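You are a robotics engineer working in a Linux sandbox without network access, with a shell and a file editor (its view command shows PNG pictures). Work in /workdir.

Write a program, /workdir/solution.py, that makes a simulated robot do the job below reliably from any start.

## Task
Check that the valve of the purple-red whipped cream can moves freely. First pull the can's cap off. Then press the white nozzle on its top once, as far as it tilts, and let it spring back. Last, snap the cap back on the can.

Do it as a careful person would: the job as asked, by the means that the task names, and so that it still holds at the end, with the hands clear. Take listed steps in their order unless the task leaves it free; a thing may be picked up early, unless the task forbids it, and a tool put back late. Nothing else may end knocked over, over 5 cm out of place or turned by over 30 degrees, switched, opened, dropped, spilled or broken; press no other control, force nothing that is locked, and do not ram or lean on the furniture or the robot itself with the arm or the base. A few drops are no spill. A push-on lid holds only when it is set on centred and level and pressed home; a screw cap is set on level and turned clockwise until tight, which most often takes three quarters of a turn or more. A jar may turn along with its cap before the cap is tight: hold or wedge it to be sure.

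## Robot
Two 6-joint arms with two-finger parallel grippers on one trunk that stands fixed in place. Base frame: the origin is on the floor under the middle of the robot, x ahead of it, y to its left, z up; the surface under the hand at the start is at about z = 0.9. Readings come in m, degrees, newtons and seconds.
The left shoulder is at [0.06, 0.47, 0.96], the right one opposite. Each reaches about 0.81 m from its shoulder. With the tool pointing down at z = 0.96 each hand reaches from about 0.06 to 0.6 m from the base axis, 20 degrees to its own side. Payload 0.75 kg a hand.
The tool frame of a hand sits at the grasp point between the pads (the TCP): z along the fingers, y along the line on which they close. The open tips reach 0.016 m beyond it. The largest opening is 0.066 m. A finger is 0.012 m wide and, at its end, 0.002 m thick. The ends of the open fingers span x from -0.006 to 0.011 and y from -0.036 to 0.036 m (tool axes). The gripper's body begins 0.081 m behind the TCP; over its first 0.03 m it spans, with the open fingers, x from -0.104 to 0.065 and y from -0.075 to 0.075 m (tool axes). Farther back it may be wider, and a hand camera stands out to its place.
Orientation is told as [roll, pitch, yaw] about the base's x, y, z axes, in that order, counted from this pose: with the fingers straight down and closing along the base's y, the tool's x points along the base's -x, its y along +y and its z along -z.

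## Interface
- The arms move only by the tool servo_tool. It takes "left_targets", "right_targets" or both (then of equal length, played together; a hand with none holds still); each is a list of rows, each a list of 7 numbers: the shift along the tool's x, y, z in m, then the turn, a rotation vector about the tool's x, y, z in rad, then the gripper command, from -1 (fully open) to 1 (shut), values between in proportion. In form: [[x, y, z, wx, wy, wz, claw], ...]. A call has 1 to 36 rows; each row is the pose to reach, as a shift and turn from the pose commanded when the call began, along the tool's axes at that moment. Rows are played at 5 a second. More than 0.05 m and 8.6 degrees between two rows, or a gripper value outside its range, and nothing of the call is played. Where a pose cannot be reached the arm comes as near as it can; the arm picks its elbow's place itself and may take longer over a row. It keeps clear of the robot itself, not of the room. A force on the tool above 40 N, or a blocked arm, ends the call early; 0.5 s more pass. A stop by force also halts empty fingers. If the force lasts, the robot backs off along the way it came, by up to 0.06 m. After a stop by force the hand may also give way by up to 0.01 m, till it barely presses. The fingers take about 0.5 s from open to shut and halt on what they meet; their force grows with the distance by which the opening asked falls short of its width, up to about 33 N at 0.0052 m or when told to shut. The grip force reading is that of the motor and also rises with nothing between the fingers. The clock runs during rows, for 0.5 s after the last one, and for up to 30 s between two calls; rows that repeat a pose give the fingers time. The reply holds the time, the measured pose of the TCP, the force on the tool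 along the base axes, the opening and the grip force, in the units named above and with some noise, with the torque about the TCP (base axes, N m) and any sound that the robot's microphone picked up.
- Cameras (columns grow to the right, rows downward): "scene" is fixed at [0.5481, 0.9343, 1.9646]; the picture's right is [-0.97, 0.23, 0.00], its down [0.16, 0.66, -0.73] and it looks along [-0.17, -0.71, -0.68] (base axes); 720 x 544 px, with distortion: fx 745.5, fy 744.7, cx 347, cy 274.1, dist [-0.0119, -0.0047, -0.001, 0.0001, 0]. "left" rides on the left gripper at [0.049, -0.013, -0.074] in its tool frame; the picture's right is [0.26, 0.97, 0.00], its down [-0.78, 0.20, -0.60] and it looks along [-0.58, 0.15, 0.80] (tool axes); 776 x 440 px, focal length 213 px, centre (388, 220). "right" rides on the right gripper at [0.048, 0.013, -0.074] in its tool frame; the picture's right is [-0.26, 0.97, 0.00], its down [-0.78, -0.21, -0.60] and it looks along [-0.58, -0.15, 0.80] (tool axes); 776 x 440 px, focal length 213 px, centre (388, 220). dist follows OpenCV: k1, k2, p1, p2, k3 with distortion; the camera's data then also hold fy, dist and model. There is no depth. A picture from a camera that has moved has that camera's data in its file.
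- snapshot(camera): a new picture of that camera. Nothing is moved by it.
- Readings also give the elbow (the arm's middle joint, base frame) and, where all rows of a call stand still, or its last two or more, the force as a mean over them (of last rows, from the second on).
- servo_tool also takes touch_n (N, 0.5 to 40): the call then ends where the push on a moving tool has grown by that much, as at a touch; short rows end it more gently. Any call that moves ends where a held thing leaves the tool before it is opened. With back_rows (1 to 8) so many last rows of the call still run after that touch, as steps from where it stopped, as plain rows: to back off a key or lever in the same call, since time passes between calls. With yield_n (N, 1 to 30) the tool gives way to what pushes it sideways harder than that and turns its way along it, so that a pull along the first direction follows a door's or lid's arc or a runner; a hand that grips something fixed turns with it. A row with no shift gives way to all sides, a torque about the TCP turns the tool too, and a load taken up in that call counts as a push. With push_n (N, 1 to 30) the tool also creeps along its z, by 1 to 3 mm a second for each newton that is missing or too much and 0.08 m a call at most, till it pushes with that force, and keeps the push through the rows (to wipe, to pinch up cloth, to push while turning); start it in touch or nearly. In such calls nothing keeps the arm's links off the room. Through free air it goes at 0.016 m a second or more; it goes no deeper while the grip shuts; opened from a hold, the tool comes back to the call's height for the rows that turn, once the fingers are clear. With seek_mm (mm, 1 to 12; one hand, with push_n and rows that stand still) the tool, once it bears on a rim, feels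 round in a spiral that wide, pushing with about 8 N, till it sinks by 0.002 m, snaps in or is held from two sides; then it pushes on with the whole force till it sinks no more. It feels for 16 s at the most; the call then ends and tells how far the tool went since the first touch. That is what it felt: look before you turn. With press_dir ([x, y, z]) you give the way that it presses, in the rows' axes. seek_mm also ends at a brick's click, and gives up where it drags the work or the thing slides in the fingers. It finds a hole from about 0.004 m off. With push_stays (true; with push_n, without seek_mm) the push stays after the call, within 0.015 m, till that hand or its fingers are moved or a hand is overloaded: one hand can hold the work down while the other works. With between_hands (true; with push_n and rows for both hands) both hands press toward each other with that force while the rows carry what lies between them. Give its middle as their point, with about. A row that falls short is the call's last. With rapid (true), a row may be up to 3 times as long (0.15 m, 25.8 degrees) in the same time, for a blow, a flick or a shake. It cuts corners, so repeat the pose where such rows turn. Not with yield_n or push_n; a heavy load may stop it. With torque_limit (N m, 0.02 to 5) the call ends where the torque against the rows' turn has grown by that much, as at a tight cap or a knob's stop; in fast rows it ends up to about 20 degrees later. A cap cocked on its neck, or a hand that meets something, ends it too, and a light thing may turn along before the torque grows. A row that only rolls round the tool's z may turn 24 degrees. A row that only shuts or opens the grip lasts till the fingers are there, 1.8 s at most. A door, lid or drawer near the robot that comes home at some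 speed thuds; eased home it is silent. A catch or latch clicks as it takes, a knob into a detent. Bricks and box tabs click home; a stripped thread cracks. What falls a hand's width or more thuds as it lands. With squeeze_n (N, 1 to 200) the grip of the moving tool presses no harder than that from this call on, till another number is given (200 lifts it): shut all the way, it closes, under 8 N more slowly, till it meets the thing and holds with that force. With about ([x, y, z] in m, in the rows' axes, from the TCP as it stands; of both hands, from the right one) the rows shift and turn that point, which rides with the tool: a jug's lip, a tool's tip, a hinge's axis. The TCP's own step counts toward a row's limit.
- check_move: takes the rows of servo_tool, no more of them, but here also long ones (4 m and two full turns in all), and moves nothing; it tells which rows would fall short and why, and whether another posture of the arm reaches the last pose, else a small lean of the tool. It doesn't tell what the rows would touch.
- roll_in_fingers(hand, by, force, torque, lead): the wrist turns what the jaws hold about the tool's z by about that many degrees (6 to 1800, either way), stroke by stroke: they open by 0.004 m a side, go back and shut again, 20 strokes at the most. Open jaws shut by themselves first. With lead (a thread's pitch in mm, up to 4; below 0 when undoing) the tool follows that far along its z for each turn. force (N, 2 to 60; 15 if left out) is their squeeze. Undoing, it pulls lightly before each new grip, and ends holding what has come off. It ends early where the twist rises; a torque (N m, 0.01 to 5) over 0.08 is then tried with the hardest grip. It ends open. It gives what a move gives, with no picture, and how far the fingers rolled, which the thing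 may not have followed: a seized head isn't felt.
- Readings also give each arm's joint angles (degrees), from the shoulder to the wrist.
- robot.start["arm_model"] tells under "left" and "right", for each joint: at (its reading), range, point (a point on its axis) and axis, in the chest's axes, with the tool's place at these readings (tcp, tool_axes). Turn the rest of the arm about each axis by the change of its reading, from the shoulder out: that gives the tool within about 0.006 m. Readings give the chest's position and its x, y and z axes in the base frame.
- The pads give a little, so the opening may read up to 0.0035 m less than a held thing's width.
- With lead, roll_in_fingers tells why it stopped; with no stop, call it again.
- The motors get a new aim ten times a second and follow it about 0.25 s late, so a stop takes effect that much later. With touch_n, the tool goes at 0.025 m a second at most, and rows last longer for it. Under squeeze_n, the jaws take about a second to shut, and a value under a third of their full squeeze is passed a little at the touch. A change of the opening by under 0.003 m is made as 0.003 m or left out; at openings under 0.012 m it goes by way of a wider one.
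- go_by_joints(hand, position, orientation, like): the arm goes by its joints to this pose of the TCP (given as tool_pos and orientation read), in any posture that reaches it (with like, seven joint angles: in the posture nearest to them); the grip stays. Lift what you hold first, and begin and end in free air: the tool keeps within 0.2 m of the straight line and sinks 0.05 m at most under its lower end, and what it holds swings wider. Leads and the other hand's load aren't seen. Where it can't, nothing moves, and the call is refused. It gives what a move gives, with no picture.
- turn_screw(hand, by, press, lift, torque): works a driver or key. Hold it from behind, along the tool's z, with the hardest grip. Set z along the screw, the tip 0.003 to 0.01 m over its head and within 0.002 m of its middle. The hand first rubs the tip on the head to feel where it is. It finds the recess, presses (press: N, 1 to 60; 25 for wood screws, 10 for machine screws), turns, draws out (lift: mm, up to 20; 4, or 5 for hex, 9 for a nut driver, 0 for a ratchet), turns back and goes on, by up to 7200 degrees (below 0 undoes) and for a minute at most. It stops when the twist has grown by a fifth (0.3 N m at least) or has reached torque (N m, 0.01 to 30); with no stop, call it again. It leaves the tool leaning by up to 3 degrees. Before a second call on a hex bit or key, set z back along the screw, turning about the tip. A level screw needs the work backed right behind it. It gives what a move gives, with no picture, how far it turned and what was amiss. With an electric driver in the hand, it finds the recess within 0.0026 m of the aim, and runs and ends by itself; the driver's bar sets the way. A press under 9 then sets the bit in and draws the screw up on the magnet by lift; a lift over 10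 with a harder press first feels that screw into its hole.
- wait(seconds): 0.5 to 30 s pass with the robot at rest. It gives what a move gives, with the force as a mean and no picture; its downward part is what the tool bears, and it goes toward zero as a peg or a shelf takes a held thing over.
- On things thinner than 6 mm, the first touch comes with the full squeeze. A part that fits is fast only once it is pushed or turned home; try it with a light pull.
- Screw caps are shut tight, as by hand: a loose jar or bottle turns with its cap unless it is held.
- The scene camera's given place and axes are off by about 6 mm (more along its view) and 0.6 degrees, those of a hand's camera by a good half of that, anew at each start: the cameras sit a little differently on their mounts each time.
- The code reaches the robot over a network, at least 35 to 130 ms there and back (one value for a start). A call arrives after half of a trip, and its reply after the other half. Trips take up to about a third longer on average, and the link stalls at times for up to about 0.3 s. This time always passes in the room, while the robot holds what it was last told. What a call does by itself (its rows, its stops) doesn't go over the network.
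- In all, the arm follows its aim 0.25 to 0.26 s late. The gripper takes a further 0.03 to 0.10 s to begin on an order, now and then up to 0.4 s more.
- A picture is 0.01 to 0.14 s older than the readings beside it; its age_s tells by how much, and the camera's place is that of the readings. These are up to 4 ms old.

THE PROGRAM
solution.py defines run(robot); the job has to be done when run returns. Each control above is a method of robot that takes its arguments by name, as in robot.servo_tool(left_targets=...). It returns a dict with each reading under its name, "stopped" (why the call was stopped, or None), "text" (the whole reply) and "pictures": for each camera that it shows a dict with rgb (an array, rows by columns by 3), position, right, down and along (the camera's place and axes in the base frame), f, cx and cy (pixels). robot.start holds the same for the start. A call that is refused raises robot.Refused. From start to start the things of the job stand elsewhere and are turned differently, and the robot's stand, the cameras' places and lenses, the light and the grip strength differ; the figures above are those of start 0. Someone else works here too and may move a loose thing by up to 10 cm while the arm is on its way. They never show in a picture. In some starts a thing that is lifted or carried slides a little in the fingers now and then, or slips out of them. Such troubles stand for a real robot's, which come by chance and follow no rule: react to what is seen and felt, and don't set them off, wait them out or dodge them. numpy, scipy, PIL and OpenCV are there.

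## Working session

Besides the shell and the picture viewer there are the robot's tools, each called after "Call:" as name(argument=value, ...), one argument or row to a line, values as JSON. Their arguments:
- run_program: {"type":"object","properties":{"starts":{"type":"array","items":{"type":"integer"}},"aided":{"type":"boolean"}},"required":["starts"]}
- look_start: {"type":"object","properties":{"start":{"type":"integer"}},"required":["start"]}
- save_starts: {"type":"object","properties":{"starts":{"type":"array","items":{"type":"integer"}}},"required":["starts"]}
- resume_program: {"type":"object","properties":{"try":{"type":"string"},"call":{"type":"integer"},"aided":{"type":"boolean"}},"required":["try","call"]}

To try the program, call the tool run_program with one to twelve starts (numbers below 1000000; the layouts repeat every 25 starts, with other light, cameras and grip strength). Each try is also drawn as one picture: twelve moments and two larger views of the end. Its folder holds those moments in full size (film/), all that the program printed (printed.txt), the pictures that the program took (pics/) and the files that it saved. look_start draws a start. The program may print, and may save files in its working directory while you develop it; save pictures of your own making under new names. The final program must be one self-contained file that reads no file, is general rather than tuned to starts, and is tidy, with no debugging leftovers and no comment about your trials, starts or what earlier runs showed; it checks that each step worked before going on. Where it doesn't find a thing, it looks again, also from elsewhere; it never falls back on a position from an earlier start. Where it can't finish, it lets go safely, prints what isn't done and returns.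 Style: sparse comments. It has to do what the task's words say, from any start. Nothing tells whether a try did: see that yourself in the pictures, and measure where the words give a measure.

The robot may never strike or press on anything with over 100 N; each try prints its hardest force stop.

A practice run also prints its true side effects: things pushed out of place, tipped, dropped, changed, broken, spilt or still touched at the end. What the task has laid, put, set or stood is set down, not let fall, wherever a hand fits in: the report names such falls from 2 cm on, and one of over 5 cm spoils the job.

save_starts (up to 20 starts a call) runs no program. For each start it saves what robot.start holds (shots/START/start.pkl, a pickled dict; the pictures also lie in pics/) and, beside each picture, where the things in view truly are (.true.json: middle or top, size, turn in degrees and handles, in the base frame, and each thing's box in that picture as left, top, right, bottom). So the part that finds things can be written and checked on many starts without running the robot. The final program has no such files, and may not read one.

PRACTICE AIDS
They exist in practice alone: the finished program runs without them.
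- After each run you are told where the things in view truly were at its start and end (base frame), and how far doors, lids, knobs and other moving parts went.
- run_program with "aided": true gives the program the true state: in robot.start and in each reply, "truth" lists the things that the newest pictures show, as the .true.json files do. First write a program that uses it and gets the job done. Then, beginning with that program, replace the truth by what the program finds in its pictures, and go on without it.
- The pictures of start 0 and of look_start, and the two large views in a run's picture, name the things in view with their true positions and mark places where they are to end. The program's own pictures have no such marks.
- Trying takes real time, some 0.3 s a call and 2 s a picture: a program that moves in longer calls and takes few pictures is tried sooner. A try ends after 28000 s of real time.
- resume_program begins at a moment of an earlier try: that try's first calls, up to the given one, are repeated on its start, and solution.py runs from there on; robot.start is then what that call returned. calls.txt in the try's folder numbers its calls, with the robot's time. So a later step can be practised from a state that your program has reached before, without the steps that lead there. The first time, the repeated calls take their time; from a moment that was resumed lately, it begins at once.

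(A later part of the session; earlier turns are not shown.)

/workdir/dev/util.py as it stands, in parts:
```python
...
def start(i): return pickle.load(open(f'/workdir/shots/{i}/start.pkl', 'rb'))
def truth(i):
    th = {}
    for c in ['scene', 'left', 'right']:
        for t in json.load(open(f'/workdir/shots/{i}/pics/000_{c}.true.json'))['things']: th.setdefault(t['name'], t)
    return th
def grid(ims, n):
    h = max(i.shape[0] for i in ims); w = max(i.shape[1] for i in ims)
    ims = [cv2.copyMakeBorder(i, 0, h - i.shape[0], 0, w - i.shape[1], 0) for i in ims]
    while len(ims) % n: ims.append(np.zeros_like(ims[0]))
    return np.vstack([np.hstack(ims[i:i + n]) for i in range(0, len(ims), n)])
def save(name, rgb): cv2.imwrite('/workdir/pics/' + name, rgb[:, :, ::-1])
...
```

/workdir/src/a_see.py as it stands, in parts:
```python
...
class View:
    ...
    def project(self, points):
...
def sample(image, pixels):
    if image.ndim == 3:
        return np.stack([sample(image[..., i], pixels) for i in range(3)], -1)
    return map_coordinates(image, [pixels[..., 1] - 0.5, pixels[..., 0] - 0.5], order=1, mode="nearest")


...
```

```bash
cd /workdir && cat src/c_job.py; cat mk.sh; cat dev/harness.py; cat dev/x1.py; cat dev/lg.sh; cat dev/vw.py; cat dev/util.py
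```

```text
Stance = namedtuple("Stance", "cost azimuth dip")
Plan = namedtuple("Plan", "cost holder opener hold pull press side turn")

NECK = 0.006
HOLD = -0.0375
CAP_GRIP = 0.015
# The finger's back faces this many degrees to the side of where the hand points.
FINGER_BACK = 80


def stances(arm, seat, poses, dips, wrist, spread):
    """For each way to face the can, the arm's best stance through these poses."""
    found = {}
    radial = bearing(seat - arm.points[0])
    for offset, dip in product(range(-spread, spread + 1, 8), dips):
        cost = (1.4 * offset / spread) ** 2 + ((dip - dips[0]) / 25) ** 2
        for back, height in poses:
            pose = seat + height * UP - back * heading(radial + offset), pointing(radial + offset, dip)
            joints = arm.solve(*pose, arm.posture(*pose, wrist))
            if joints is None:
                break
            _, _, elbow, forearm, bend, _ = np.degrees(joints)
            if not (33 < elbow < 158 and abs(forearm) < 75 and bend * wrist > 14):
                break
            cost += (max(70 - elbow, 0) / 20) ** 2 + (max(28 - bend * wrist, 0) / 10) ** 2
        else:
            stance = Stance(cost, radial + offset, dip)
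            found[offset] = min(found.get(offset, stance), stance)
    return found.values()


def make_plan(arms, seat, turn):
    """Share out the work so that a finger's back can press the nozzle the way that it tilts."""
    def crowding(a, b):
        return (max(98 - abs(a.azimuth - b.azimuth), 0) / 8) ** 2

    plans = []
    for holder, opener in permutations(arms):
        holds = stances(holder, seat, [(0.1, NECK), (0, HOLD)], (0, -10), -1, 32)
        pulls = stances(opener, seat, [(0, CAP_GRIP), (0, 0.065)], (34, 42, 26, 18), 1, 24)
        presses = stances(opener, seat, [(0, 0.035), (0, 0.065)], (38, 48, 28, 18), 1, 48)
        for hold, pull, press, side in product(holds, pulls, presses, (1, -1)):
            askew = wrap(turn - press.azimuth - side * FINGER_BACK)
            cost = hold.cost + pull.cost + press.cost + crowding(hold, pull) + crowding(hold, press) + (askew / 16) ** 2
            plans.append(Plan(cost, holder, opener, hold, pull, press, side, turn))
    if not plans:
        raise Trouble("the can is out of reach")
    return min(plans, key=lambda plan: plan.cost)


class Job:
    def __init__(self, robot):
        self.robot, self.reading = robot, robot.start
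        self.arms = [Arm(self, name) for name in ("left", "right")]
        self.holder = self.opener = self.plan = self.cap = None

    def call(self, name, **arguments):
        self.reading = getattr(self.robot, name)(**arguments)
        if self.reading["stopped"]:
            for arm in self.arms:
                arm.aim = arm.resting(arm.joints())

    def picture(self, camera):
        return self.robot.snapshot(camera=camera)["pictures"][camera]

    def survey(self):
        """Find the can from afar, then with each hand's camera; gives its seat and its turn."""
        scene = View(self.picture("scene"))
        middle = Place(np.array([0.5, 0, COUNTER + SEAT]), UP)
        rough, score = search(scene, CAPPED_CAN.probes, middle, (0.35, 0.45, 0))
        sightings = [(scene, fit(scene, can_edges, rough, 0.003)[0])]
        for arm in self.arms:
            shots = [(View(self.robot.start["pictures"][arm.name]), *arm.read_pose(), arm.read("opening"))]
            arm.can, arm.azimuth, arm.dip = rough, bearing(rough.seat - arm.points[0]), 46
            arm.travel(*arm.beside(0.16, 0.06), 1)
            picture = self.picture(arm.name)
            arm.mount = mount_error(shots + [(View(picture), *arm.read_pose(), arm.read("opening"))])
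            view = arm.view(picture)
            arm.can = locate(view, CAPPED_CAN, rough, (0.13, 0.13, 0.05), (-9, -4.5, 0, 4.5, 9))
            if arm.can is None:
                raise Lost("the can isn't where it was")
            arm.calibrate()
            sightings.append((arm.view(picture), arm.can))
        return np.mean([place.seat for _, place in sightings], 0), label_turn(sightings)

    def take_can(self):
        plan = self.plan = make_plan(self.arms, *self.survey())
        holder, opener = self.holder, self.opener = plan.holder, plan.opener
        _, holder.azimuth, holder.dip = plan.hold
        _, opener.azimuth, opener.dip = plan.pull
        holder.travel(*holder.beside(0.1, NECK), -1)
        opener.travel(*opener.beside(0.1, CAP_GRIP + 0.015), 1)
        for arm in (opener, holder):
            arm.track(CAPPED_CAN, 0.037)
            arm.calibrate()
        holder.close_in(0.045, NECK, free=True)
        holder.move(*holder.beside(0, HOLD), pace=0.006, trims=1)
        holder.relax()
        if not 0.057 < holder.grip(1) < 0.0652:
            raise Lost("the can isn't between the fingers")
        holder.bear(holder.joints(), -18 * UP)

    def tug(self):
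        """Pull ever harder, rocking the cap if it sits tight; True once it has come off."""
        opener = self.opener
        start, width = opener.pose()[0] - self.holder.pose()[0], opener.read("opening")
        position, rotation, _ = opener.forward(opener.aim)
        for lead, rock in zip(np.arange(0.016, 0.085, 0.008), (0, 0, 0, 3, 5, 7, 7, 7, 7)):
            rolls = Rotation.from_rotvec(np.outer([0, 1, 1, 0, -1, -1, 0, 0], heading(opener.azimuth) * rock), True)
            aims = [opener.reach(position + lead * opener.can.axis, roll @ rotation, opener.aim)
                    for roll in rolls.as_matrix()]
            stopped = not opener.play(aims if rock else aims[:3])
            risen = (opener.pose()[0] - self.holder.pose()[0] - start)[2]
            slid = width - opener.read("opening") > 0.002
            if "heard: pop" in self.reading["text"] or (risen > 0.015 and not slid):
                return True
            if stopped or slid or np.linalg.norm(opener.read("wrist_force")) > 35:
                break
        return False

    def pull_cap(self):
        opener = self.opener
        opener.track(CAPPED_CAN, 0.025)
        opener.close_in(0.04, CAP_GRIP, free=False)
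        opener.relax()
        if not 0.029 < opener.grip(1) < 0.037:
            raise Trouble("the cap isn't between the fingers")
        opener.track(CAPPED_CAN, 0.007)
        self.cap = into(opener.pose(), opener.can)
        if not self.tug():
            raise Trouble("the cap doesn't come off")
        opener.move(*opener.beside(0, CAP_GRIP + 0.048))
        self.check_cap()

    def check_cap(self):
        opener = self.opener
        place = locate(opener.view(), LONE_CAP, out_of(opener.pose(), self.cap), 0.01, lean=0.1)
        if place is not None:
            self.cap = into(opener.pose(), place)
        print("   CAP", self.cap.seat * 1000, np.degrees(self.cap.axis))

    def finger_back(self):
        """In tool axes, the spot on the back of the finger that presses the nozzle."""
        return FINGERTIP + [0, self.plan.side * (self.opener.read("opening") / 2 + 0.0076), -0.015]

    def nozzle_pose(self, gap, lift=0.0):
        """The pose with the finger's back that far from the nozzle's top."""
        can, plan = self.opener.can, self.plan
        level = swing(UP, can.axis)
        rotation = level @ pointing(plan.press.azimuth, plan.press.dip, -plan.side * 18)
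        way = level @ heading(plan.press.azimuth + plan.side * FINGER_BACK)
        spot = can.seat + (NOZZLE_TOP + lift) * can.axis - (NOZZLE_RADIUS + gap) * way
        return spot - rotation @ self.finger_back(), rotation

    def press_nozzle(self):
        opener, plan = self.opener, self.plan
        opener.move(*self.nozzle_pose(0.018, 0.03))
        opener.move(*self.nozzle_pose(0.018, 0.005))
        opener.track(OPEN_CAN, 0.025)
        opener.move(*self.nozzle_pose(0.006), trims=1)
        opener.track(OPEN_CAN)
        opener.move(*self.nozzle_pose(0.003), trims=2)
        opener.relax()
        joints, way = opener.joints(), heading(plan.turn)
        normal = heading(plan.press.azimuth + plan.side * FINGER_BACK)
        clicked = None
        for force in range(3, 60, 3):
            opener.bear(joints, force * unit(way + normal))
            if "heard: click" in self.reading["text"]:
                clicked = clicked or force
            opener.track(OPEN_CAN, 0.007)
            off = opener.pose()[0] - self.nozzle_pose(0)[0]
            print("   PUSH", force, np.array([off @ normal, off @ np.cross(normal, UP) * self.plan.side, off @ opener.can.axis]) * 1000, round(-opener.read("wrist_force") @ way, 1), self.holder.read("wrist_force"))
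            if np.linalg.norm(opener.read("wrist_force")) > 33 or (clicked and force >= 2 * clicked + 3):
                break
        opener.bear(joints, -3 * normal)
        opener.track(OPEN_CAN)
        self.check_cap()
#!/bin/bash
cd /workdir; cat src/a_see.py src/b_arm.py src/c_job.py > solution.py
[ -n "$1" ] && cat dev/harness.py dev/$1.py >> solution.py
python3 -c "import ast;ast.parse(open('solution.py').read())"


# ---------------------------------------------------------------- development harness
import pickle, os, sys, time, traceback
np.set_printoptions(precision=1, suppress=True, linewidth=220)
LOCS = []; SPY = []
class Spy:
    def __init__(s, robot, replay=None):
        s.r = robot; s.Refused = robot.Refused; s.n = 0; s.truth = {}; s.old = []; s.log = []
        s.start = robot.start
        if replay:
            old = pickle.load(open(f'/workdir/runs/{replay[0]}/spy.pkl', 'rb'))
            s.start = old[0]; s.old = old[1:replay[1] + 1]
        s.log.append(s.start); s.note(s.start); s.last = s.start
    def note(s, o):
        for t in o.get('truth', []) or []: s.truth[t['name']] = t
    def tline(s):
        T = s.truth; out = ''
        for n in ('whipped cream can', 'can cap'):
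            if n in T: out += f" {n[-3:]}={(np.array(T[n]['centre']) * 1000).round().astype(int)}/{T[n].get('tilt')}/{T[n].get('yaw')}"
        if 'cream nozzle' in T: out += f" noz={T['cream nozzle']['now']},{T.get('valve stem', {}).get('now')}"
        return out
    def __getattr__(s, name):
        def call(**k):
            o = s.old.pop(0) if s.old else getattr(s.r, name)(**k)
            s.n += 1; s.log.append(o); s.note(o)
            who = '/'.join(f.name for f in traceback.extract_stack()[:-1] if f.name not in ('call', 'play', 'run', '<module>', 'picture', 'view'))
            who = '/'.join(who.split('/')[-2:])
            if name != 'snapshot':
                s.last = o
                h = k.get('hand') or ('left' if 'left_targets' in k else 'right')
                heard = [l for l in o['text'].split('\n') if l.startswith('heard')]
                print(f"#{s.n} {who} {h[0]} t={o['clock']} p={np.array(o[h + '_tool_pos']) * 1000} F={np.array(o[h + '_wrist_force']).round().astype(int)} op={o[h + '_opening'] * 1000:.1f}{s.tline()} {heard or ''} {o['stopped'] or ''} {' '.join(l for l in o['text'].splitlines() if 'out of reach' in l)}")
            else: print(f"#{s.n} {who} snap {k['camera']}")
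            return o
        return call
    def dump(s):
        pickle.dump(s.log, open('spy.pkl', 'wb')); pickle.dump(LOCS, open('locs.pkl', 'wb'))
def spy_on():
    g = globals(); fit0, search0, plan0, mount0, move0, loc0 = fit, search, make_plan, mount_error, Arm.move, locate; Q = []
    def fit1(*a, **k):
        o = fit0(*a, **k); Q.append(o[1]); return o
    def search1(*a, **k):
        o = search0(*a, **k); Q.append(o[1]); return o
    def loc1(view, shape, guess, *a, **k):
        Q.clear(); p = loc0(view, shape, guess, *a, **k)
        LOCS.append((SPY[0].n, view.eye, shape.edges.__name__, tuple(guess), a, k, p and tuple(p)))
        print(f'     loc {shape.edges.__name__[:-6]}', (np.array(Q) * 100).round().astype(int), p and f'seat={p.seat * 1000} lean={np.degrees(p.axis[:2])} moved={(p.seat - guess.seat) * 1000}'); return p
    def plan1(arms, seat, turn):
        p = plan0(arms, seat, turn); print(f'     PLAN turn={turn:.0f} holder={p.holder.name} cost={p.cost:.1f} side={p.side} askew={wrap(turn - p.press.azimuth - p.side * FINGER_BACK):.0f}', *(np.array(s) for s in p[3:6])); return p
    def mount1(shots):
        m = mount0(shots); print('     mount', m * 1000); return m
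    def move1(s, p, R, *a, **k):
        move0(s, p, R, *a, **k); pm, Rm = s.pose()
        print(f'     move miss={(pm - p) * 1000} {np.degrees(Rotation.from_matrix(Rm @ R.T).magnitude()):.1f}deg q={np.degrees(s.joints()).round().astype(int)}')
    cal0 = Arm.calibrate
    def cal1(s):
        cal0(s); print(f'     zero {s.name[0]}', np.degrees(s.zero), f'seat={s.can.seat * 1000} lean={np.degrees(s.can.axis[:2])}')
    Arm.calibrate = cal1
    g.update(locate=loc1, fit=fit1, search=search1, make_plan=plan1, mount_error=mount1); Arm.move = move1
def dev_run(robot, body, replay=None):
    out = sys.stdout; sys.stdout = open('log.txt', 'w'); spy = Spy(robot, replay); SPY[:] = [spy]; spy_on()
    try: body(spy)
    except Exception: traceback.print_exc(file=sys.stdout)
    spy.dump(); sys.stdout.close(); sys.stdout = out
def body(robot):
    j = Job(robot); j.take_can(); j.pull_cap(); j.press_nozzle()
def run(robot): dev_run(robot, body)
#!/bin/bash
# usage: lg.sh run [from-call]
sed -n "/^#${2:-1} /,\$p" /workdir/runs/$1/log.txt | grep -v " snap \|^  File\|^    [a-z~^]\|Traceback\|^ *~*^" | sed 's/\[ */[/g; s/  */ /g; s/\.0 / /g' | cut -c1-${3:-190}
import sys; sys.path[:0]=['dev','.']
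from util import load,grid,save,pickle,glob
import importlib; from solution import *
def spy(run): return pickle.load(open(f'/workdir/runs/{run}/spy.pkl','rb'))
def over(v,edges,place,z=2,pad=30,reach=3,gamma=0.7):
    P,T,N=(np.vstack(a) for a in zip(*edges(v.eye,place))); uv,n=v.across(P,T,N); off,ok=edge_offsets(v,uv,n,reach)
    lo=np.maximum(uv.min(0)-pad,0).astype(int); hi=np.minimum(uv.max(0)+pad,v.size).astype(int)
    im=cv2.resize((255*(v.rgb[lo[1]:hi[1],lo[0]:hi[0]]/255)**gamma).astype(np.uint8),None,fx=z,fy=z,interpolation=cv2.INTER_CUBIC)
    for p,nn,o,k in zip(uv,n,off,ok):
        cv2.circle(im,tuple(((p-lo)*z).astype(int)),1,(0,255,0) if k else (0,120,255),-1)
        if k: cv2.line(im,tuple(((p-lo)*z).astype(int)),tuple(((p+nn*o-lo)*z).astype(int)),(255,255,0),1)
    return im
import numpy as np, cv2, json, pickle, glob, os
def load(path):
    p = json.load(open(path[:-4] + '.json'))
    p = {k: (np.array(v) if isinstance(v, list) else v) for k, v in p.items()}
    p['rgb'] = cv2.imread(path)[:, :, ::-1].copy()
    return p
def start(i): return pickle.load(open(f'/workdir/shots/{i}/start.pkl', 'rb'))
def truth(i):
    th = {}
    for c in ['scene', 'left', 'right']:
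        for t in json.load(open(f'/workdir/shots/{i}/pics/000_{c}.true.json'))['things']: th.setdefault(t['name'], t)
    return th
def grid(ims, n):
    h = max(i.shape[0] for i in ims); w = max(i.shape[1] for i in ims)
    ims = [cv2.copyMakeBorder(i, 0, h - i.shape[0], 0, w - i.shape[1], 0) for i in ims]
    while len(ims) % n: ims.append(np.zeros_like(ims[0]))
    return np.vstack([np.hstack(ims[i:i + n]) for i in range(0, len(ims), n)])
def save(name, rgb): cv2.imwrite('/workdir/pics/' + name, rgb[:, :, ::-1])
def overlay(v, marks, z=3, pad=25, reach=3):
    from vis import find_edges
    P, uv, n, off, ok, _ = find_edges(v, marks, reach)
    lo = np.maximum(uv.min(0) - pad, 0).astype(int); hi = np.minimum(uv.max(0) + pad, v.red.shape[::-1]).astype(int)
    im = cv2.resize(v.rgb[lo[1]:hi[1], lo[0]:hi[0]].astype(np.uint8), None, fx=z, fy=z, interpolation=cv2.INTER_CUBIC)
    for p, nn, o, k in zip(uv, n, off, ok):
        cv2.circle(im, tuple(((p - lo) * z).astype(int)), 1, (0, 255, 0) if k else (0, 120, 255), -1)
        if k: cv2.line(im, tuple(((p - lo) * z).astype(int)), tuple(((p + nn * o - lo) * z).astype(int)), (255, 255, 0), 1)
    return im
```

```bash
cd /workdir && ls runs; ls dev; for r in runs/017*; do echo == $r; dev/lg.sh $(basename $r) 1 200 | tail -45; done; cat dev/t8.py; cat dev/t6.py
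```

```text
003_start13
004_start13
005_start13
006_start13
007_start13
008_start15
008_start22
009_start15
009_start22
010_start22
011_start22
012_start15
013_start22
014_start22
015_start22
016_start22
017_start17
017_start22
017_start23
base.py
cal.py
e1.py
e2.py
e3.py
e4.py
ex.py
f1.py
f2.py
f3.py
harness.py
j1.py
j2.py
j3.py
k1.py
k2.py
k3.py
kin.py
lab.py
lg.sh
p1.py
src_v1
t1.py
t2.py
t3.py
t4.py
t5.py
t6.py
t7.py
t8.py
util.py
vis.py
vw.py
x1.py
x2.py
x3.py
== runs/017_start17
 mount [-1.2 1. 0. ]
 loc can [87 80 80 80 28] seat=[597. 12.3 1071. ] lean=[1.5 3.7] moved=[-15.5 -7.2 6.5]
 zero l [0. 0. 0.1 -2.5 0.9 -1.6] seat=[598. 19. 1064.4] lean=[0.1 0.3]
#4 survey/travel r t=6.2 p=[491.7 -89.4 1115.2] F=[-14 -14 -8] op=66 can=[598 12 984]/0/-92 cap=[598 12 1088]/0/-92 
 mount [6. 1. 6.5]
 loc can [80 81 81 81 38] seat=[602.2 -1.2 1044.9] lean=[1.7 0.3] moved=[-10.3 -20.7 -19.6]
 zero r [0. -0.3 -0.6 -0.6 -0.9 -0.4] seat=[607.4 0.6 1059.9] lean=[-0.2 -0.3]
 PLAN turn=-93 holder=right cost=9.2 side=-1 askew=19 [1.4 65.8 0. ] [3.3 -56. 18. ] [3.1 -32. 18. ]
#6 take_can/travel r t=11.4 p=[568.4 -90.7 1052.3] F=[2 2 5] op=66 can=[598 12 984]/0/-92 cap=[598 12 1088]/0/-92 
#7 take_can/travel l t=13.8 p=[543.5 100.7 1095.7] F=[1 -1 7] op=66 can=[598 12 984]/0/-92 cap=[598 12 1088]/0/-92 
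 loc can [87 82 82 82 82] seat=[602.4 28.7 1068.9] lean=[-0.5 -0.5] moved=[4.4 9.6 4.5]
 zero l [-0. -0. -0. -4.1 1.2 0.6] seat=[601. 28.8 1066.7] lean=[0.4 -0.6]
 loc can [74 84 84 84 12] seat=[642.6 -9.3 1073.8] lean=[-0.9 1.2] moved=[35.2 -9.9 13.9]
 zero r [-0. 0.2 0.4 -2.7 -4.6 1.6] seat=[623. 0.1 1062.7] lean=[0.7 0.8]
#10 move/follow r t=16.6 p=[620.1 -48.9 1070.6] F=[-20 -13 -1] op=66 can=[598 12 984]/0/-92 cap=[598 12 1088]/0/-92 
 move miss=[-0. -0.5 -2.5] 0.3deg q=[28 39 66 -69 -36 65]
 loc can [77 75 75 75 75] seat=[624.7 1.7 1063.8] lean=[-0.4 0.5] moved=[1.7 1.6 1.1]
 zero r [0. 0.3 0.3 -2.7 -4.7 1.8] seat=[624.9 2. 1064.1] lean=[-0.3 0.3]
#12 move/follow r t=18.7 p=[639.5 -5.8 1075.4] F=[-23 -16 0] op=66 can=[598 12 984]/0/-92 cap=[598 12 1088]/0/-92 
#13 move/follow r t=19.8 p=[639.6 -5.4 1076.2] F=[-22 -15 -1] op=66 can=[598 12 984]/0/-92 cap=[598 12 1088]/0/-92 
 move miss=[-0.3 0.4 -0.3] 0.1deg q=[31 49 48 -77 -31 75]
 loc can [67 75 75 75 75] seat=[623.1 0. 1062.6] lean=[1.1 0.8] moved=[-1.9 -2. -1.5]
 zero r [0. 0.1 0.4 -2.7 -4.7 1.6] seat=[622.8 -0.2 1063.7] lean=[0.9 0.9]
#15 move/follow r t=22.7 p=[637.9 -7.8 1031.5] F=[3 2 5] op=66 can=[598 12 984]/0/-92 cap=[598 12 1088]/0/-92 
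#16 move/follow r t=23.9 p=[637.7 -8.3 1028.7] F=[-2 0 4] op=66 can=[598 12 984]/0/-92 cap=[598 12 1088]/0/-92 
 move miss=[-0.1 -0.2 -0.3] 0.5deg q=[31 51 53 -70 -33 67]
#17 relax/bear r t=25 p=[637.6 -8.1 1027.9] F=[-5 -3 1] op=66 can=[598 12 984]/0/-92 cap=[598 12 1088]/0/-92 
#18 take_can/grip r t=26.6 p=[637.7 -7.7 1028. ] F=[-6 -4 1] op=63.4 can=[599 12 984]/0/-92 cap=[599 12 1088]/0/-92 
#19 take_can/bear r t=28.6 p=[636.8 -7.1 1027.9] F=[1 0 22] op=63.4 can=[599 12 984]/0/-92 cap=[599 12 1088]/0/-92 
 loc can [80 82 82 82 82] seat=[602.1 28.2 1066.5] lean=[0.3 -0.8] moved=[1.1 -0.5 -0.2]
#21 move/follow l t=30.8 p=[584.4 61.3 1085.2] F=[-16 10 -1] op=66 can=[599 12 984]/0/-92 cap=[599 12 1088]/0/-92 
 move miss=[1.3 0.4 -3.1] 0.7deg q=[31 27 73 71 24 -74]
 loc can [81 81 81 81 81] seat=[602.8 28. 1066.2] lean=[0.3 -1.1] moved=[0.7 -0.2 -0.4]
#23 move/follow l t=32.9 p=[604. 25.7 1088.1] F=[-18 11 -2] op=66 can=[599 12 984]/0/-92 cap=[599 12 1088]/0/-92 
#24 move/follow l t=34 p=[604. 25.9 1088.7] F=[-18 10 -2] op=66 can=[599 12 984]/0/-92 cap=[599 12 1088]/0/-92 
#25 move/follow l t=35.2 p=[605. 27. 1088.9] F=[-17 7 0] op=66 can=[599 12 984]/0/-92 cap=[599 12 1088]/0/-92 
 move miss=[0.3 0.9 0.8] 0.3deg q=[33 36 58 58 26 -60]
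 loc can [77 78 78 78 78] seat=[603.3 27.9 1066.4] lean=[0.4 -0.7] moved=[0.5 -0.1 0.2]
#27 relax/bear l t=36.7 p=[604.7 27. 1088.5] F=[-9 4 -4] op=66 can=[599 12 984]/0/-92 cap=[599 12 1088]/0/-92 
#28 pull_cap/grip l t=38.2 p=[605. 27.3 1088.9] F=[-10 4 0] op=33.7 can=[599 12 984]/0/-92 cap=[599 12 1088]/0/-92 
 loc can [72 73 73 73 73] seat=[603.6 28. 1066.5] lean=[0.4 -0.7] moved=[0.3 0.1 0.1]
#30 pull_cap/tug l t=39.7 p=[604.3 26.6 1089.1] F=[-22 11 -9] op=33.7 can=[599 12 984]/0/-92 cap=[599 12 1088]/0/-92 
#31 pull_cap/tug l t=40.8 p=[604.6 25.8 1089.5] F=[-27 15 -11] op=33.7 can=[599 12 984]/0/-92 cap=[599 12 1088]/0/-93 
#32 pull_cap/tug l t=42 p=[604.5 25.2 1089.8] F=[-29 17 -14] op=33.7 can=[599 12 984]/0/-92 cap=[600 12 1088]/0/-93 
<run_path>.Trouble: the cap doesn't come off
== runs/017_start22
 PLAN turn=-173 holder=left cost=4.1 side=1 askew=16 [0.1 -57.7 0. ] [0.1 43. 34. ] [2.9 91. 18. ]
#6 take_can/travel l t=11.2 p=[482.4 53.7 1055.6] F=[2 -3 6] op=65.9 can=[497 -67 984]/0/-177 cap=[497 -67 1088]/0/-177 
#7 take_can/travel r t=12.5 p=[424.5 -130.1 1098.1] F=[2 2 9] op=65.9 can=[497 -67 984]/0/-177 cap=[497 -67 1088]/0/-177 
 loc can [85 98 98 98 98] seat=[492.1 -64. 1065.3] lean=[-0.5 -0.6] moved=[-2.7 -1.4 0.8]
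 zero r [-0. -0. -0.3 0.4 2.4 -0.2] seat=[490.9 -64.4 1065.4] lean=[-0.1 -0.1]
 loc can [82 79 79 79 22] seat=[523.9 -59.1 1058.8] lean=[2.2 0.9] moved=[-3.9 -22.2 0.3]
 zero l [0. 0.4 -0.2 -4. -3.5 -8.7] seat=[523.9 -58.5 1061.8] lean=[-0.8 1.5]
#10 move/follow l t=15.6 p=[507.9 -12.3 1057.7] F=[-14 14 -1] op=65.9 can=[497 -67 984]/0/-177 cap=[497 -67 1088]/0/-177 
 move miss=[-0.1 1.1 -3.9] 0.3deg q=[44 28 89 -23 -28 32]
 loc can [82 73 73 73 73] seat=[521.6 -55.1 1061. ] lean=[0.2 0.1] moved=[-2.3 3.4 -0.8]
 zero l [0. 0.2 0.1 -4. -3.5 -8.8] seat=[520.9 -54.6 1061.6] lean=[0.1 0. ]
#12 move/follow l t=17.7 p=[529.3 -47.6 1062.7] F=[-14 18 0] op=65.9 can=[497 -67 984]/0/-177 cap=[497 -67 1088]/0/-177 
 move miss=[0.1 0.8 -0.1] 0.3deg q=[45 35 76 -28 -20 38]
 loc can [67 72 72 72 72] seat=[520.9 -54.2 1062. ] lean=[0.2 -1.1] moved=[0.1 0.4 0.4]
 zero l [0. 0.2 0. -3.9 -3.6 -8.7] seat=[520.9 -54.2 1062.9] lean=[0.2 -1. ]
#14 move/follow l t=20.7 p=[528.7 -49.3 1021.6] F=[3 -4 6] op=65.9 can=[497 -67 984]/0/-177 cap=[497 -67 1088]/0/-177 
#15 move/follow l t=21.9 p=[529.7 -47.8 1019. ] F=[12 -12 -2] op=65.9 can=[497 -67 984]/0/-177 cap=[497 -67 1088]/0/-177 
 move miss=[0.5 -0.4 -0.1] 0.3deg q=[45 38 78 -23 -24 33]
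#16 relax/bear l t=23.1 p=[529.3 -48. 1018.8] F=[-2 2 0] op=65.9 can=[497 -67 984]/0/-177 cap=[497 -67 1088]/0/-177 
#17 take_can/grip l t=24.7 p=[530.2 -47.4 1018.8] F=[2 -2 0] op=63.3 can=[498 -66 984]/0/-177 cap=[498 -66 1088]/0/-177 
#18 take_can/bear l t=26.7 p=[529.7 -47.6 1018.9] F=[3 -5 22] op=63.3 can=[498 -66 984]/0/-177 cap=[498 -66 1088]/0/-177 
 loc can [80 93 93 93 93] seat=[491.7 -63.8 1065.3] lean=[-0.3 -0.2] moved=[0.8 0.7 -0.1]
#20 move/follow r t=29 p=[464.3 -88.5 1081.4] F=[-11 -13 -6] op=65.9 can=[498 -66 984]/0/-177 cap=[498 -66 1088]/0/-177 
 move miss=[-0.9 0. -3.5] 0.6deg q=[44 7 96 -3 19 4]
 loc can [74 84 84 84 84] seat=[490.7 -64.4 1065.5] lean=[0.4 0.2] moved=[-1. -0.7 0.2]
#22 move/follow r t=31.1 p=[493.9 -62.4 1084.1] F=[-14 -13 -5] op=65.9 can=[498 -66 984]/0/-177 cap=[498 -66 1088]/0/-177 
#23 move/follow r t=32.3 p=[494.6 -61.9 1085.5] F=[-14 -12 -7] op=65.9 can=[498 -66 984]/0/-177 cap=[498 -66 1088]/0/-177 
 move miss=[0.4 0.3 0.3] 0.6deg q=[43 14 85 1 23 -1]
 loc can [74 79 79 79 79] seat=[490.3 -64.3 1065.7] lean=[0.8 0.4] moved=[-0.4 0.1 0.2]
#25 relax/bear r t=33.8 p=[494.6 -62. 1085.6] F=[-5 -2 -3] op=65.9 can=[498 -66 984]/0/-177 cap=[498 -66 1088]/0/-177 
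#26 pull_cap/grip r t=35.4 p=[494.3 -61.6 1085.8] F=[-6 -3 0] op=33.3 can=[498 -66 984]/0/-177 cap=[498 -66 1088]/0/-177 
 loc can [72 73 73 73 73] seat=[490.4 -64.3 1066. ] lean=[0.7 0.4] moved=[0. 0. 0.3]
#28 pull_cap/tug r t=36.9 p=[492.8 -62.3 1086.2] F=[-15 -14 -13] op=33.7 can=[497 -67 984]/1/-176 cap=[496 -67 1088]/1/-176 
#29 pull_cap/tug r t=38 p=[492.7 -62.3 1086.3] F=[-18 -14 -18] op=33.7 can=[497 -67 984]/1/-176 cap=[496 -67 1088]/1/-176 
#30 pull_cap/tug r t=39.2 p=[496.9 -60. 1100.6] F=[-1 -2 -7] op=33.7 can=[497 -66 984]/0/-176 cap=[499 -65 1102]/2/-176 ['heard: pop'] 
#31 move/follow r t=40.8 p=[497.1 -62.9 1128.8] F=[-1 -2 -10] op=33.7 can=[497 -66 984]/0/-176 cap=[500 -68 1130]/3/-177 
 move miss=[2.3 -1.6 -4.8] 1.0deg q=[43 14 75 -1 34 1]
 loc cap [93 78 78 78 78] seat=[492.8 -65.5 1108.7] lean=[-1.3 -1.5] moved=[0.3 0.6 -0.5]
 CAP [12.9 0.3 8.6] [-45.3 -0.2 -35.1]
#33 move/follow r t=44.9 p=[544.2 -63.5 1136.9] F=[-28 -10 -9] op=33.7 can=[497 -66 984]/0/-176 cap=[543 -70 1143]/25/-121 noz=-0.0,0 
 move miss=[0.7 0.7 -2.2] 0.5deg q=[24 37 46 67 68 -92]
#34 move/follow r t=46.2 p=[544.4 -64.2 1113.1] F=[29 13 5] op=33.7 can=[497 -66 984]/0/-176 cap=[543 -71 1119]/25/-121 noz=-0.0,-0 
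 move miss=[1.3 0.4 -0.3] 0.4deg q=[24 36 52 69 66 -97]
 loc body [17 50 48 48 50] None
<run_path>.Lost: the can isn't where it was
== runs/017_start23
 loc can [69 83 83 84 83] seat=[396.7 96.9 1059.8] lean=[1.1 1. ] moved=[-11.8 -17.9 -6.7]
 zero r [0.4 -0.1 0.1 -2.9 -0.7 1. ] seat=[393.8 97.1 1062.6] lean=[1.1 1.3]
#12 move/follow r t=16.3 p=[400.8 93.2 1065.5] F=[-10 -19 -1] op=66.1 can=[394 96 984]/0/-176 cap=[394 96 1088]/0/-176 
 move miss=[-0. -0.2 -0.4] 0.2deg q=[59 27 89 4 -23 -2]
 loc can [59 79 79 79 79] seat=[394.8 96.8 1062.9] lean=[1.1 1.4] moved=[1. -0.4 0.3]
 zero r [0.4 0. 0.3 -2.7 -1.4 0.7] seat=[394.8 96.5 1062.9] lean=[0.8 1. ]
#14 move/follow r t=19.2 p=[402.6 92.3 1024.4] F=[2 4 7] op=66.1 can=[394 96 984]/0/-176 cap=[394 96 1088]/0/-176 
#15 move/follow r t=20.5 p=[402.4 91.8 1023.2] F=[1 5 7] op=66.1 can=[394 96 984]/0/-176 cap=[394 96 1088]/0/-176 
 move miss=[0.1 0. 0.5] 0.5deg q=[59 30 91 4 -30 -1]
#16 relax/bear r t=21.7 p=[402.2 92.1 1022.3] F=[-3 -4 -2] op=66.1 can=[394 96 984]/0/-176 cap=[394 96 1088]/0/-176 
#17 take_can/grip r t=23.2 p=[402.1 92.2 1022.6] F=[-2 -2 0] op=63.2 can=[394 96 984]/0/-176 cap=[395 95 1088]/0/-176 
#18 take_can/bear r t=25.2 p=[401.5 92.8 1022.5] F=[-1 -2 21] op=63.2 can=[394 96 984]/0/-176 cap=[394 96 1088]/0/-176 
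 loc can [84 82 82 82 82] seat=[393.3 95. 1064.1] lean=[-0. -0.2] moved=[-0.1 -0.2 0.3]
#20 move/follow l t=27.6 p=[366.6 124.4 1074.8] F=[-10 9 -5] op=66.1 can=[394 96 984]/0/-176 cap=[394 96 1088]/0/-176 
 move miss=[-0.6 -1.2 -3.9] 0.5deg q=[49 -7 108 -1 32 -1]
 loc can [82 83 83 83 83] seat=[393.1 95.9 1064.1] lean=[0.8 -0.5] moved=[-0.1 0.9 -0.1]
#22 move/follow l t=29.6 p=[394.1 97.8 1077.8] F=[-9 11 -8] op=66.1 can=[394 96 984]/0/-176 cap=[394 96 1088]/0/-176 
#23 move/follow l t=30.8 p=[393.7 96.6 1078.8] F=[-10 11 -8] op=66.1 can=[394 96 984]/0/-176 cap=[394 96 1088]/0/-176 
 move miss=[-0.4 -0.2 0.3] 0.3deg q=[48 0 99 -1 35 -1]
 loc can [84 84 84 84 84] seat=[394. 95.7 1064.1] lean=[0.5 -0.3] moved=[0.8 -0.2 0. ]
#25 relax/bear l t=32.2 p=[393.7 96.5 1079. ] F=[0 0 -2] op=66.1 can=[394 96 984]/0/-176 cap=[394 96 1088]/0/-176 
#26 pull_cap/grip l t=33.7 p=[394.4 97.2 1078.9] F=[2 1 0] op=35.1 can=[394 96 984]/0/-176 cap=[394 96 1088]/0/-176 
 loc can [82 80 80 80 80] seat=[393.9 96.1 1064.1] lean=[0.4 -0.2] moved=[-0.1 0.4 0.1]
#28 pull_cap/tug l t=35.1 p=[391.9 98.7 1079.8] F=[-9 10 -20] op=35.1 can=[393 97 984]/1/-176 cap=[391 98 1088]/1/-176 
#29 pull_cap/tug l t=36.3 p=[394. 96. 1093.] F=[-3 0 -10] op=35.1 can=[394 96 984]/0/-176 cap=[393 95 1101]/2/-176 ['heard: pop'] 
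#30 move/follow l t=37.8 p=[395.3 99. 1126.3] F=[-2 0 -10] op=35.1 can=[394 96 984]/0/-176 cap=[394 98 1135]/4/-176 
 move miss=[-0. 2. -0.3] 0.4deg q=[48 -1 91 0 43 -2]
 loc cap [94 90 90 90 90] seat=[394.4 97.5 1111.5] lean=[-1. 1.] moved=[-0.3 -0.1 -0. ]
 CAP [11.1 -0.1 10.6] [-41.2 -0.3 -39.9]
#32 move/follow l t=41 p=[437.6 99.7 1134.8] F=[-16 8 -10] op=35.1 can=[394 96 984]/0/-176 cap=[435 100 1144]/15/139 noz=-0.0,-0 
 move miss=[-1.5 -2.9 -0.7] 0.3deg q=[32 10 77 42 61 -79]
#33 move/follow l t=42.5 p=[440.3 102.7 1112.7] F=[15 -10 7] op=35.1 can=[394 96 984]/0/-176 cap=[437 103 1121]/16/139 noz=-0.0,0 
 move miss=[1.5 -0. 2.2] 0.4deg q=[31 10 81 44 58 -82]
 loc body [43 91 91 62 91] seat=[394.7 96. 1065.7] lean=[-0. -0.5] moved=[0.8 -0.1 1.6]
#35 move/follow l t=44.1 p=[429.7 99.6 1106. ] F=[18 -10 6] op=35.1 can=[394 96 984]/0/-176 cap=[427 99 1115]/15/139 noz=0.0,0 
#36 move/follow l t=45.2 p=[427.5 98.3 1106.9] F=[16 -9 4] op=35.1 can=[394 96 984]/0/-176 cap=[425 98 1116]/15/139 noz=0.0,0 
 move miss=[-0.4 0. -0.6] 0.3deg q=[33 9 84 43 56 -82]
 loc body [48 92 92 72 92] seat=[394.6 95.9 1065.8] lean=[-0. -0.9] moved=[-0.1 -0.1 0.1]
#38 move/follow l t=46.8 p=[425.8 96.9 1107.3] F=[17 -9 5] op=35.1 can=[394 96 984]/0/-176 cap=[423 97 1116]/15/139 noz=0.0,0 
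#39 move/follow l t=48 p=[425.1 97.3 1108.1] F=[16 -10 5] op=35.1 can=[394 96 984]/0/-176 cap=[422 97 1117]/15/139 noz=0.0,0 
 move miss=[0.1 0.4 0.6] 0.2deg q=[33 8 84 43 56 -82]
#40 relax/bear l t=49.1 p=[425.4 97.2 1108.3] F=[2 -2 0] op=35.1 can=[394 96 984]/0/-176 cap=[423 97 1117]/15/139 noz=0.0,-0 
#41 press_nozzle/bear l t=50.3 p=[422.5 94.5 1108.3] F=[6 -3 2] op=35.1 can=[394 96 984]/0/-176 cap=[420 95 1117]/15/138 noz=0.0,-0 
 loc body [38 92 92 92 92] None
<run_path>.Lost: the can isn't where it was
import sys,time; sys.path[:0]=['dev','.']
from vw import *
from util import start,truth
np.set_printoptions(precision=0,suppress=True,linewidth=200)
class R0:
    def __init__(s,st): s.start=st
job=Job(R0(start(0))); arm=job.arms[0]
for i in range(25):
    t=truth(i)['whipped cream can']; c=np.array(t['centre'])
    print(i,(c[:2]*1000),t['yaw'],[round(float(np.linalg.norm((c-a.points[0])[:2])),2) for a in job.arms],end=' | ' if i%3<2 else '\n')
print()
for name,h,dip,w in (('hold',HOLD,0,-1),('hold',NECK,0,-1),('hold',NECK,-10,-1),('hold',NECK,10,-1),('hold',NECK,20,1),('pull',.065,34,1),('pull',.065,18,1),('pull',.065,5,1),('pull',.065,0,-1)):
    out=[]
    for r in np.arange(.68,.83,.02):
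        pose=(arm.points[0]*[1,1,0]+heading(-45)*r+UP*(1.0645+h),pointing(-45,dip)); q=arm.solve(*pose,arm.posture(*pose,w))
        out.append(f'{r:.2f}:'+('-' if q is None else f'{np.degrees(q[2]):.0f}/{np.degrees(q[4]):.0f}'))
    print(name,h,dip,*out)
import sys,time; sys.path[:0]=['dev','.']
from vw import *
from util import start
import solution as M
np.set_printoptions(precision=0,suppress=True,linewidth=200)
class R0:
    def __init__(s,st): s.start=st
job=Job(R0(start(0)))
st0=M.stances; C={}
def st1(arm,seat,*a):
    k=(arm.name,tuple(seat),str(a))
    if k not in C: C[k]=list(st0(arm,seat,*a))
    return C[k]
M.stances=st1
for x,y in ((.3,.1),(.3,-.18),(.45,0),(.5,-.07),(.6,0),(.6,.1),(.55,-.15),(.6,-.18)):
    out=[]; t=time.time()
    for turn in range(-180,180,15):
        p=make_plan(job.arms,np.array([x,y,1.0645]),turn)
        out.append((turn,p.cost,wrap(turn-p.press.azimuth-p.side*FINGER_BACK),p.press.azimuth-bearing(np.array([x,y,0])-p.opener.points[0]),p.press.dip,abs(p.press.azimuth-p.hold.azimuth),p.pull.dip))
    o=np.array(out); print(x,y,'cost max',o[:,1].max().round(1),'sep min',o[:,5].min().round(),'dips',set(o[:,4]),set(o[:,6]),round(time.time()-t,1)); print('  skew',o[:,2]); print('  offs',o[:,3])
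```

View /workdir/start0/pics/000_scene.png

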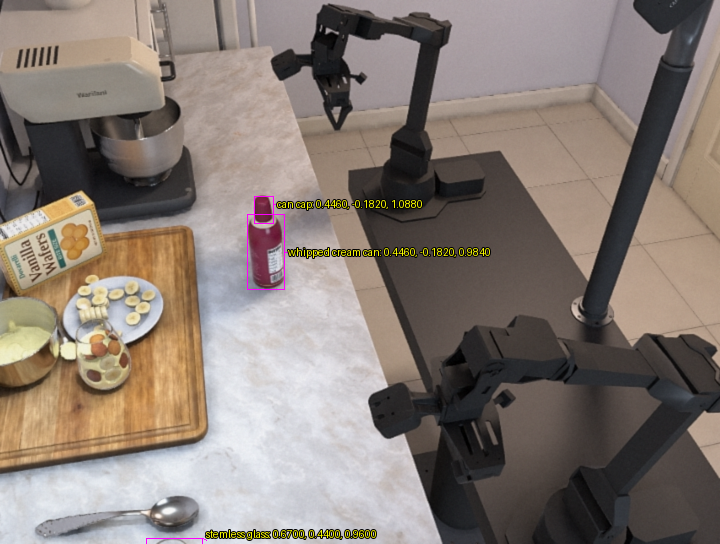

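```bash
cd /workdir && ./mk.sh x1 && python3 dev/t8.py; python3 - <<'E'
import sys; sys.path[:0]=['dev','.']
from util import *
t=truth(0)
for k,v in t.items(): print(k, v)
E
grep -h "PUSH\|heard\|noz=" runs/012_start15/log.txt runs/009_start15/log.txt 2>/dev/null | cut -c1-200 | tail -50
```

```text
0 [ 446. -182.] -17.0 [0.76, 0.48] | 1 [443. -74.] -116.0 [0.67, 0.55] | 2 [ 438. -126.] -76.0 [0.71, 0.51]
3 [550. -20.] -132.0 [0.69, 0.67] | 4 [392.  21.] 73.0 [0.56, 0.59] | 5 [405.  76.] 124.0 [0.52, 0.65]
6 [448.  95.] -141.0 [0.54, 0.69] | 7 [ 379. -115.] -12.0 [0.67, 0.48] | 8 [477.  34.] 4.0 [0.6, 0.65]
9 [471. -95.] 110.0 [0.7, 0.56] | 10 [376. -42.] -54.0 [0.6, 0.53] | 11 [384. -29.] 55.0 [0.59, 0.55]
12 [435. -62.] 47.0 [0.65, 0.55] | 13 [420.  -1.] 59.0 [0.59, 0.59] | 14 [418.  43.] -92.0 [0.56, 0.63]
15 [393.  61.] 26.0 [0.53, 0.63] | 16 [403.  -2.] 60.0 [0.58, 0.58] | 17 [598.  12.] -92.0 [0.71, 0.72]
18 [ 299. -117.] -4.0 [0.63, 0.43] | 19 [422.   1.] 31.0 [0.59, 0.59] | 20 [517.   3.] -93.0 [0.65, 0.66]
21 [358. -22.] -6.0 [0.58, 0.54] | 22 [497. -67.] -177.0 [0.69, 0.59] | 23 [394.  96.] -176.0 [0.5, 0.66]
24 [351. -84.] -158.0 [0.63, 0.48] | 
hold -0.0375 0 0.68:85/-29 0.70:78/-26 0.72:71/-23 0.74:63/-19 0.76:54/-15 0.78:42/-9 0.80:20/2 0.82:-
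hold 0.006 0 0.68:82/-23 0.70:76/-20 0.72:68/-17 0.74:60/-13 0.76:50/-9 0.78:37/-2 0.80:- 0.82:-
hold 0.006 -10 0.68:84/-38 0.70:77/-35 0.72:70/-31 0.74:62/-27 0.76:52/-23 0.78:39/-17 0.80:- 0.82:-
hold 0.006 10 0.68:78/-7 0.70:72/-4 0.72:64/-1 0.74:55/3 0.76:44/8 0.78:26/17 0.80:- 0.82:-
hold 0.006 20 0.68:72/10 0.70:64/13 0.72:55/16 0.74:44/21 0.76:28/29 0.78:- 0.80:- 0.82:-
pull 0.065 34 0.68:40/48 0.70:20/57 0.72:- 0.74:- 0.76:- 0.78:- 0.80:- 0.82:-
pull 0.065 18 0.68:64/16 0.70:56/20 0.72:46/24 0.74:31/31 0.76:- 0.78:- 0.80:- 0.82:-
pull 0.065 5 0.68:74/-6 0.70:67/-3 0.72:59/1 0.74:50/5 0.76:36/11 0.78:- 0.80:- 0.82:-
pull 0.065 0 0.68:77/-14 0.70:70/-11 0.72:62/-8 0.74:53/-4 0.76:41/2 0.78:19/12 0.80:- 0.82:-
whipped cream can {'name': 'whipped cream can', 'centre': [0.446, -0.182, 0.984], 'size': [0.066, 0.066, 0.168], 'yaw': -17.0, 'tilt': 0, 'foot_top_z': [0.9, 1.068], 'box': [247, 214, 284, 289]}
can cap {'name': 'can cap', 'centre': [0.446, -0.182, 1.088], 'size': [0.036, 0.035, 0.039], 'yaw': -17.0, 'tilt': 0, 'foot_top_z': [1.068, 1.107], 'box': [254, 196, 273, 223]}
measuring jug {'name': 'measuring jug', 'centre': [0.375, 0.69, 0.972], 'size': [0.173, 0.12, 0.145], 'yaw': -80.0, 'tilt': 0, 'foot_top_z': [0.9, 1.045], 'handles': [[0.389, 0.611, 0.98]]}
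kitchen scale tare button {'name': 'kitchen scale tare button', 'centre': [0.498, 0.599, 0.919], 'handles': [[0.498, 0.599, 0.921]], 'moves': 'slides', 'axis': [0.0, 0.0, -1.0], 'now': -0.0, 'shut_open': [0.0, 0.002]}
kitchen scale {'name': 'kitchen scale', 'centre': [0.58, 0.66, 0.909], 'size': [0.17, 0.22, 0.018], 'yaw': -86.0, 'tilt': 0, 'foot_top_z': [0.9, 0.918]}
stemless glass {'name': 'stemless glass', 'centre': [0.67, 0.44, 0.96], 'size': [0.089, 0.089, 0.12], 'yaw': -92.0, 'tilt': 0, 'foot_top_z': [0.9, 1.02], 'box': [146, 538, 202, 560]}
#37 pull_cap/bear l t=44.8 p=[ 394.5   64.3 1114.3] F=[ 1 -2 -6] op=32.6 can=[393  61 984]/0/25.0 cap=[ 393   61 1115]/4/25.0 ['heard: pop'] 
#42 move/follow l t=50.9 p=[ 373.3   39.9 1104.3] F=[-5  5  0] op=32.6 can=[393  61 984]/0/25.0 cap=[ 372   36 1105]/15/36.0 noz=-0.0,0.0  
#43 move/follow l t=52.0 p=[ 375.2   40.6 1104.8] F=[ 5 -5 -4] op=32.6 can=[393  61 984]/0/25.0 cap=[ 373   37 1106]/15/36.0 noz=-0.0,-0.0  
#44 move/follow l t=53.2 p=[ 373.2   41.  1109.1] F=[ 10 -12   1] op=32.6 can=[393  61 984]/0/25.0 cap=[ 371   37 1110]/15/36.0 noz=-0.0,-0.0  
#46 move/follow l t=54.7 p=[ 375.4   42.2 1104.1] F=[-5  7 -2] op=32.6 can=[393  61 984]/0/25.0 cap=[ 374   39 1105]/15/36.0 noz=-0.0,0.0  
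#47 move/follow l t=55.9 p=[ 374.9   42.6 1108.8] F=[ 4 -8 -2] op=32.6 can=[393  61 984]/0/25.0 cap=[ 373   39 1110]/15/36.0 noz=-0.0,-0.0  
#48 relax/bear l t=57.0 p=[ 376.8   43.5 1109. ] F=[ 3 -1 -2] op=32.6 can=[393  61 984]/0/25.0 cap=[ 375   40 1110]/15/36.0 noz=-0.0,0.0  
#49 press_nozzle/bear l t=58.2 p=[ 380.4   46.3 1109. ] F=[ 3 -7  4] op=32.6 can=[393  61 984]/0/25.0 cap=[ 378   43 1110]/14/37.0 noz=3.5,-0.9  
   PUSH 3 [ 3.1 -1.6  2.5] 1.1 [ 0.3  2.1 21.2]
#51 press_nozzle/bear l t=59.7 p=[ 381.2   46.7 1109.6] F=[-4 -1 -2] op=32.6 can=[393  61 984]/0/25.0 cap=[ 379   43 1110]/14/37.0 noz=4.9,-1.0  
   PUSH 6 [ 3.9 -1.8  3. ] 3.8 [ 0.5  2.3 21.1]
#53 press_nozzle/bear l t=61.0 p=[ 382.3   47.5 1109.5] F=[-5 -5 -2] op=32.6 can=[393  60 984]/0/25.0 cap=[ 380   44 1111]/14/37.0 noz=7.2,-1.5  
   PUSH 9 [ 5.4 -2.2  3.1] 6.6 [ 1.2  2.7 20.5]
#55 press_nozzle/bear l t=62.4 p=[ 383.7   48.7 1109.7] F=[-7 -4  1] op=32.6 can=[393  60 984]/0/25.0 cap=[ 382   45 1111]/14/37.0 noz=9.7,-2.2 ['heard: click'] 
   PUSH 12 [ 7.1 -2.4  3.2] 8.3 [ 1.4  3.4 20.7]
#57 press_nozzle/bear l t=63.8 p=[ 385.2   49.6 1109.9] F=[-7 -8  3] op=32.6 can=[393  60 984]/0/25.0 cap=[ 383   46 1111]/14/38.0 noz=12.3,-3.1  
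   PUSH 15 [ 8.2 -3.   3.3] 10.3 [ 2.1  4.4 20.5]
#59 press_nozzle/bear l t=65.1 p=[ 386.6   50.5 1109.8] F=[-11  -8   0] op=32.6 can=[394  60 984]/0/25.0 cap=[ 385   47 1111]/14/38.0 noz=14.0,-4.1  
   PUSH 18 [ 9.6 -3.1  3.1] 13.7 [ 3.6  5.9 21. ]
#61 press_nozzle/bear l t=66.5 p=[ 387.3   51.2 1110.1] F=[-12 -10   4] op=32.6 can=[394  60 984]/0/25.0 cap=[ 385   47 1111]/15/38.0 noz=14.0,-5.1  
   PUSH 21 [10.3 -4.   2.9] 15.6 [ 5.8  7.3 21.1]
#63 press_nozzle/bear l t=67.9 p=[ 388.    51.6 1110.3] F=[-13 -10   4] op=32.6 can=[394  60 984]/1/25.0 cap=[ 386   48 1111]/15/38.0 noz=14.0,-6.6  
   PUSH 24 [10.2 -4.5  2.8] 16.2 [ 6.3  9.5 20.9]
#65 press_nozzle/bear l t=69.2 p=[ 389.2   52.  1110.8] F=[ -9 -18   8] op=32.6 can=[395  60 984]/1/25.0 cap=[ 387   48 1112]/15/38.0 noz=14.0,-8.0  
   PUSH 27 [10.5 -5.5  3. ] 17.3 [ 7.9 10.7 19.8]
#67 press_nozzle/bear l t=70.5 p=[ 389.8   52.4 1111. ] F=[-15 -14   5] op=32.6 can=[395  60 984]/1/25.0 cap=[ 388   49 1112]/15/38.0 noz=14.0,-8.3  
   PUSH 30 [10.3 -5.8  3.1] 20.9 [ 8.6 12.1 21.3]
#69 press_nozzle/bear l t=71.9 p=[ 390.2   53.  1110.9] F=[-18 -14   4] op=32.6 can=[395  60 985]/1/25.0 cap=[ 388   49 1112]/15/38.0 noz=14.0,-9.3  
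   PUSH 33 [10.5 -6.4  3.1] 23.1 [10.1 12.8 20.9]
#71 press_nozzle/bear l t=73.2 p=[ 390.6   53.2 1111.1] F=[-22 -14   1] op=32.6 can=[396  60 985]/2/25.0 cap=[ 388   50 1112]/15/38.0 noz=14.0,-9.6  
   PUSH 36 [10.7 -6.6  3.3] 25.8 [ 9.  13.1 21.1]
#73 press_nozzle/bear l t=74.6 p=[ 390.9   53.5 1111.4] F=[-25 -13   0] op=32.6 can=[396  60 985]/2/25.0 cap=[ 389   50 1112]/15/39.0 noz=14.0,-10.3  
   PUSH 39 [10.7 -7.2  3.6] 28.3 [10.7 12.5 20.9]
#75 press_nozzle/bear l t=75.9 p=[ 391.5   54.  1111.6] F=[-26 -16  -1] op=32.6 can=[396  60 985]/2/25.0 cap=[ 389   50 1112]/15/39.0 noz=14.0,-11.0  
   PUSH 42 [11.  -7.7  3.5] 30.5 [11.1 14.6 21.2]
#77 press_nozzle/bear l t=77.3 p=[ 391.5   53.9 1111.8] F=[-33 -16   0] op=32.6 can=[396  60 985]/2/25.0 cap=[ 390   50 1112]/14/38.0 noz=14.0,-10.0  
   PUSH 45 [10.9 -7.5  4.1] 36.7 [ 9.7 14.2 21.6]
#80 press_nozzle/bear l t=80.0 p=[ 374.    40.6 1111.8] F=[ 2  0 -1] op=32.6 can=[394  60 984]/1/25.0 cap=[ 372   37 1113]/15/36.0 noz=0.0,-0.0  
```

```bash
cd /workdir && python3 - <<'E'
import sys; sys.path[:0]=['dev','.']
from vw import *
from util import start,truth
ims=[]
for i in range(25):
    st=start(i); v=View(st['pictures']['scene']); t=truth(i); c=t['whipped cream can']['centre']
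    xs=np.arange(0.85,0.1,-0.003); ys=np.arange(0.4,-0.45,-0.003)
    P=np.stack(np.broadcast_arrays(xs[:,None],ys[None,:],0.9),-1)
    im=np.ascontiguousarray(sample(v.rgb,v.project(P)).astype(np.uint8))
    f=lambda x,y:(int((0.4-y)/0.003),int((0.85-x)/0.003))
    cv2.circle(im,f(*c[:2]),11,(0,255,0),1); cv2.drawMarker(im,f(.4,0),(0,0,255),0,12)
    cv2.putText(im,f'{i}',(3,20),0,0.7,(255,255,0),2); ims.append(im)
save('o.png',grid(ims,5))
E
```

```text
(no output)
```

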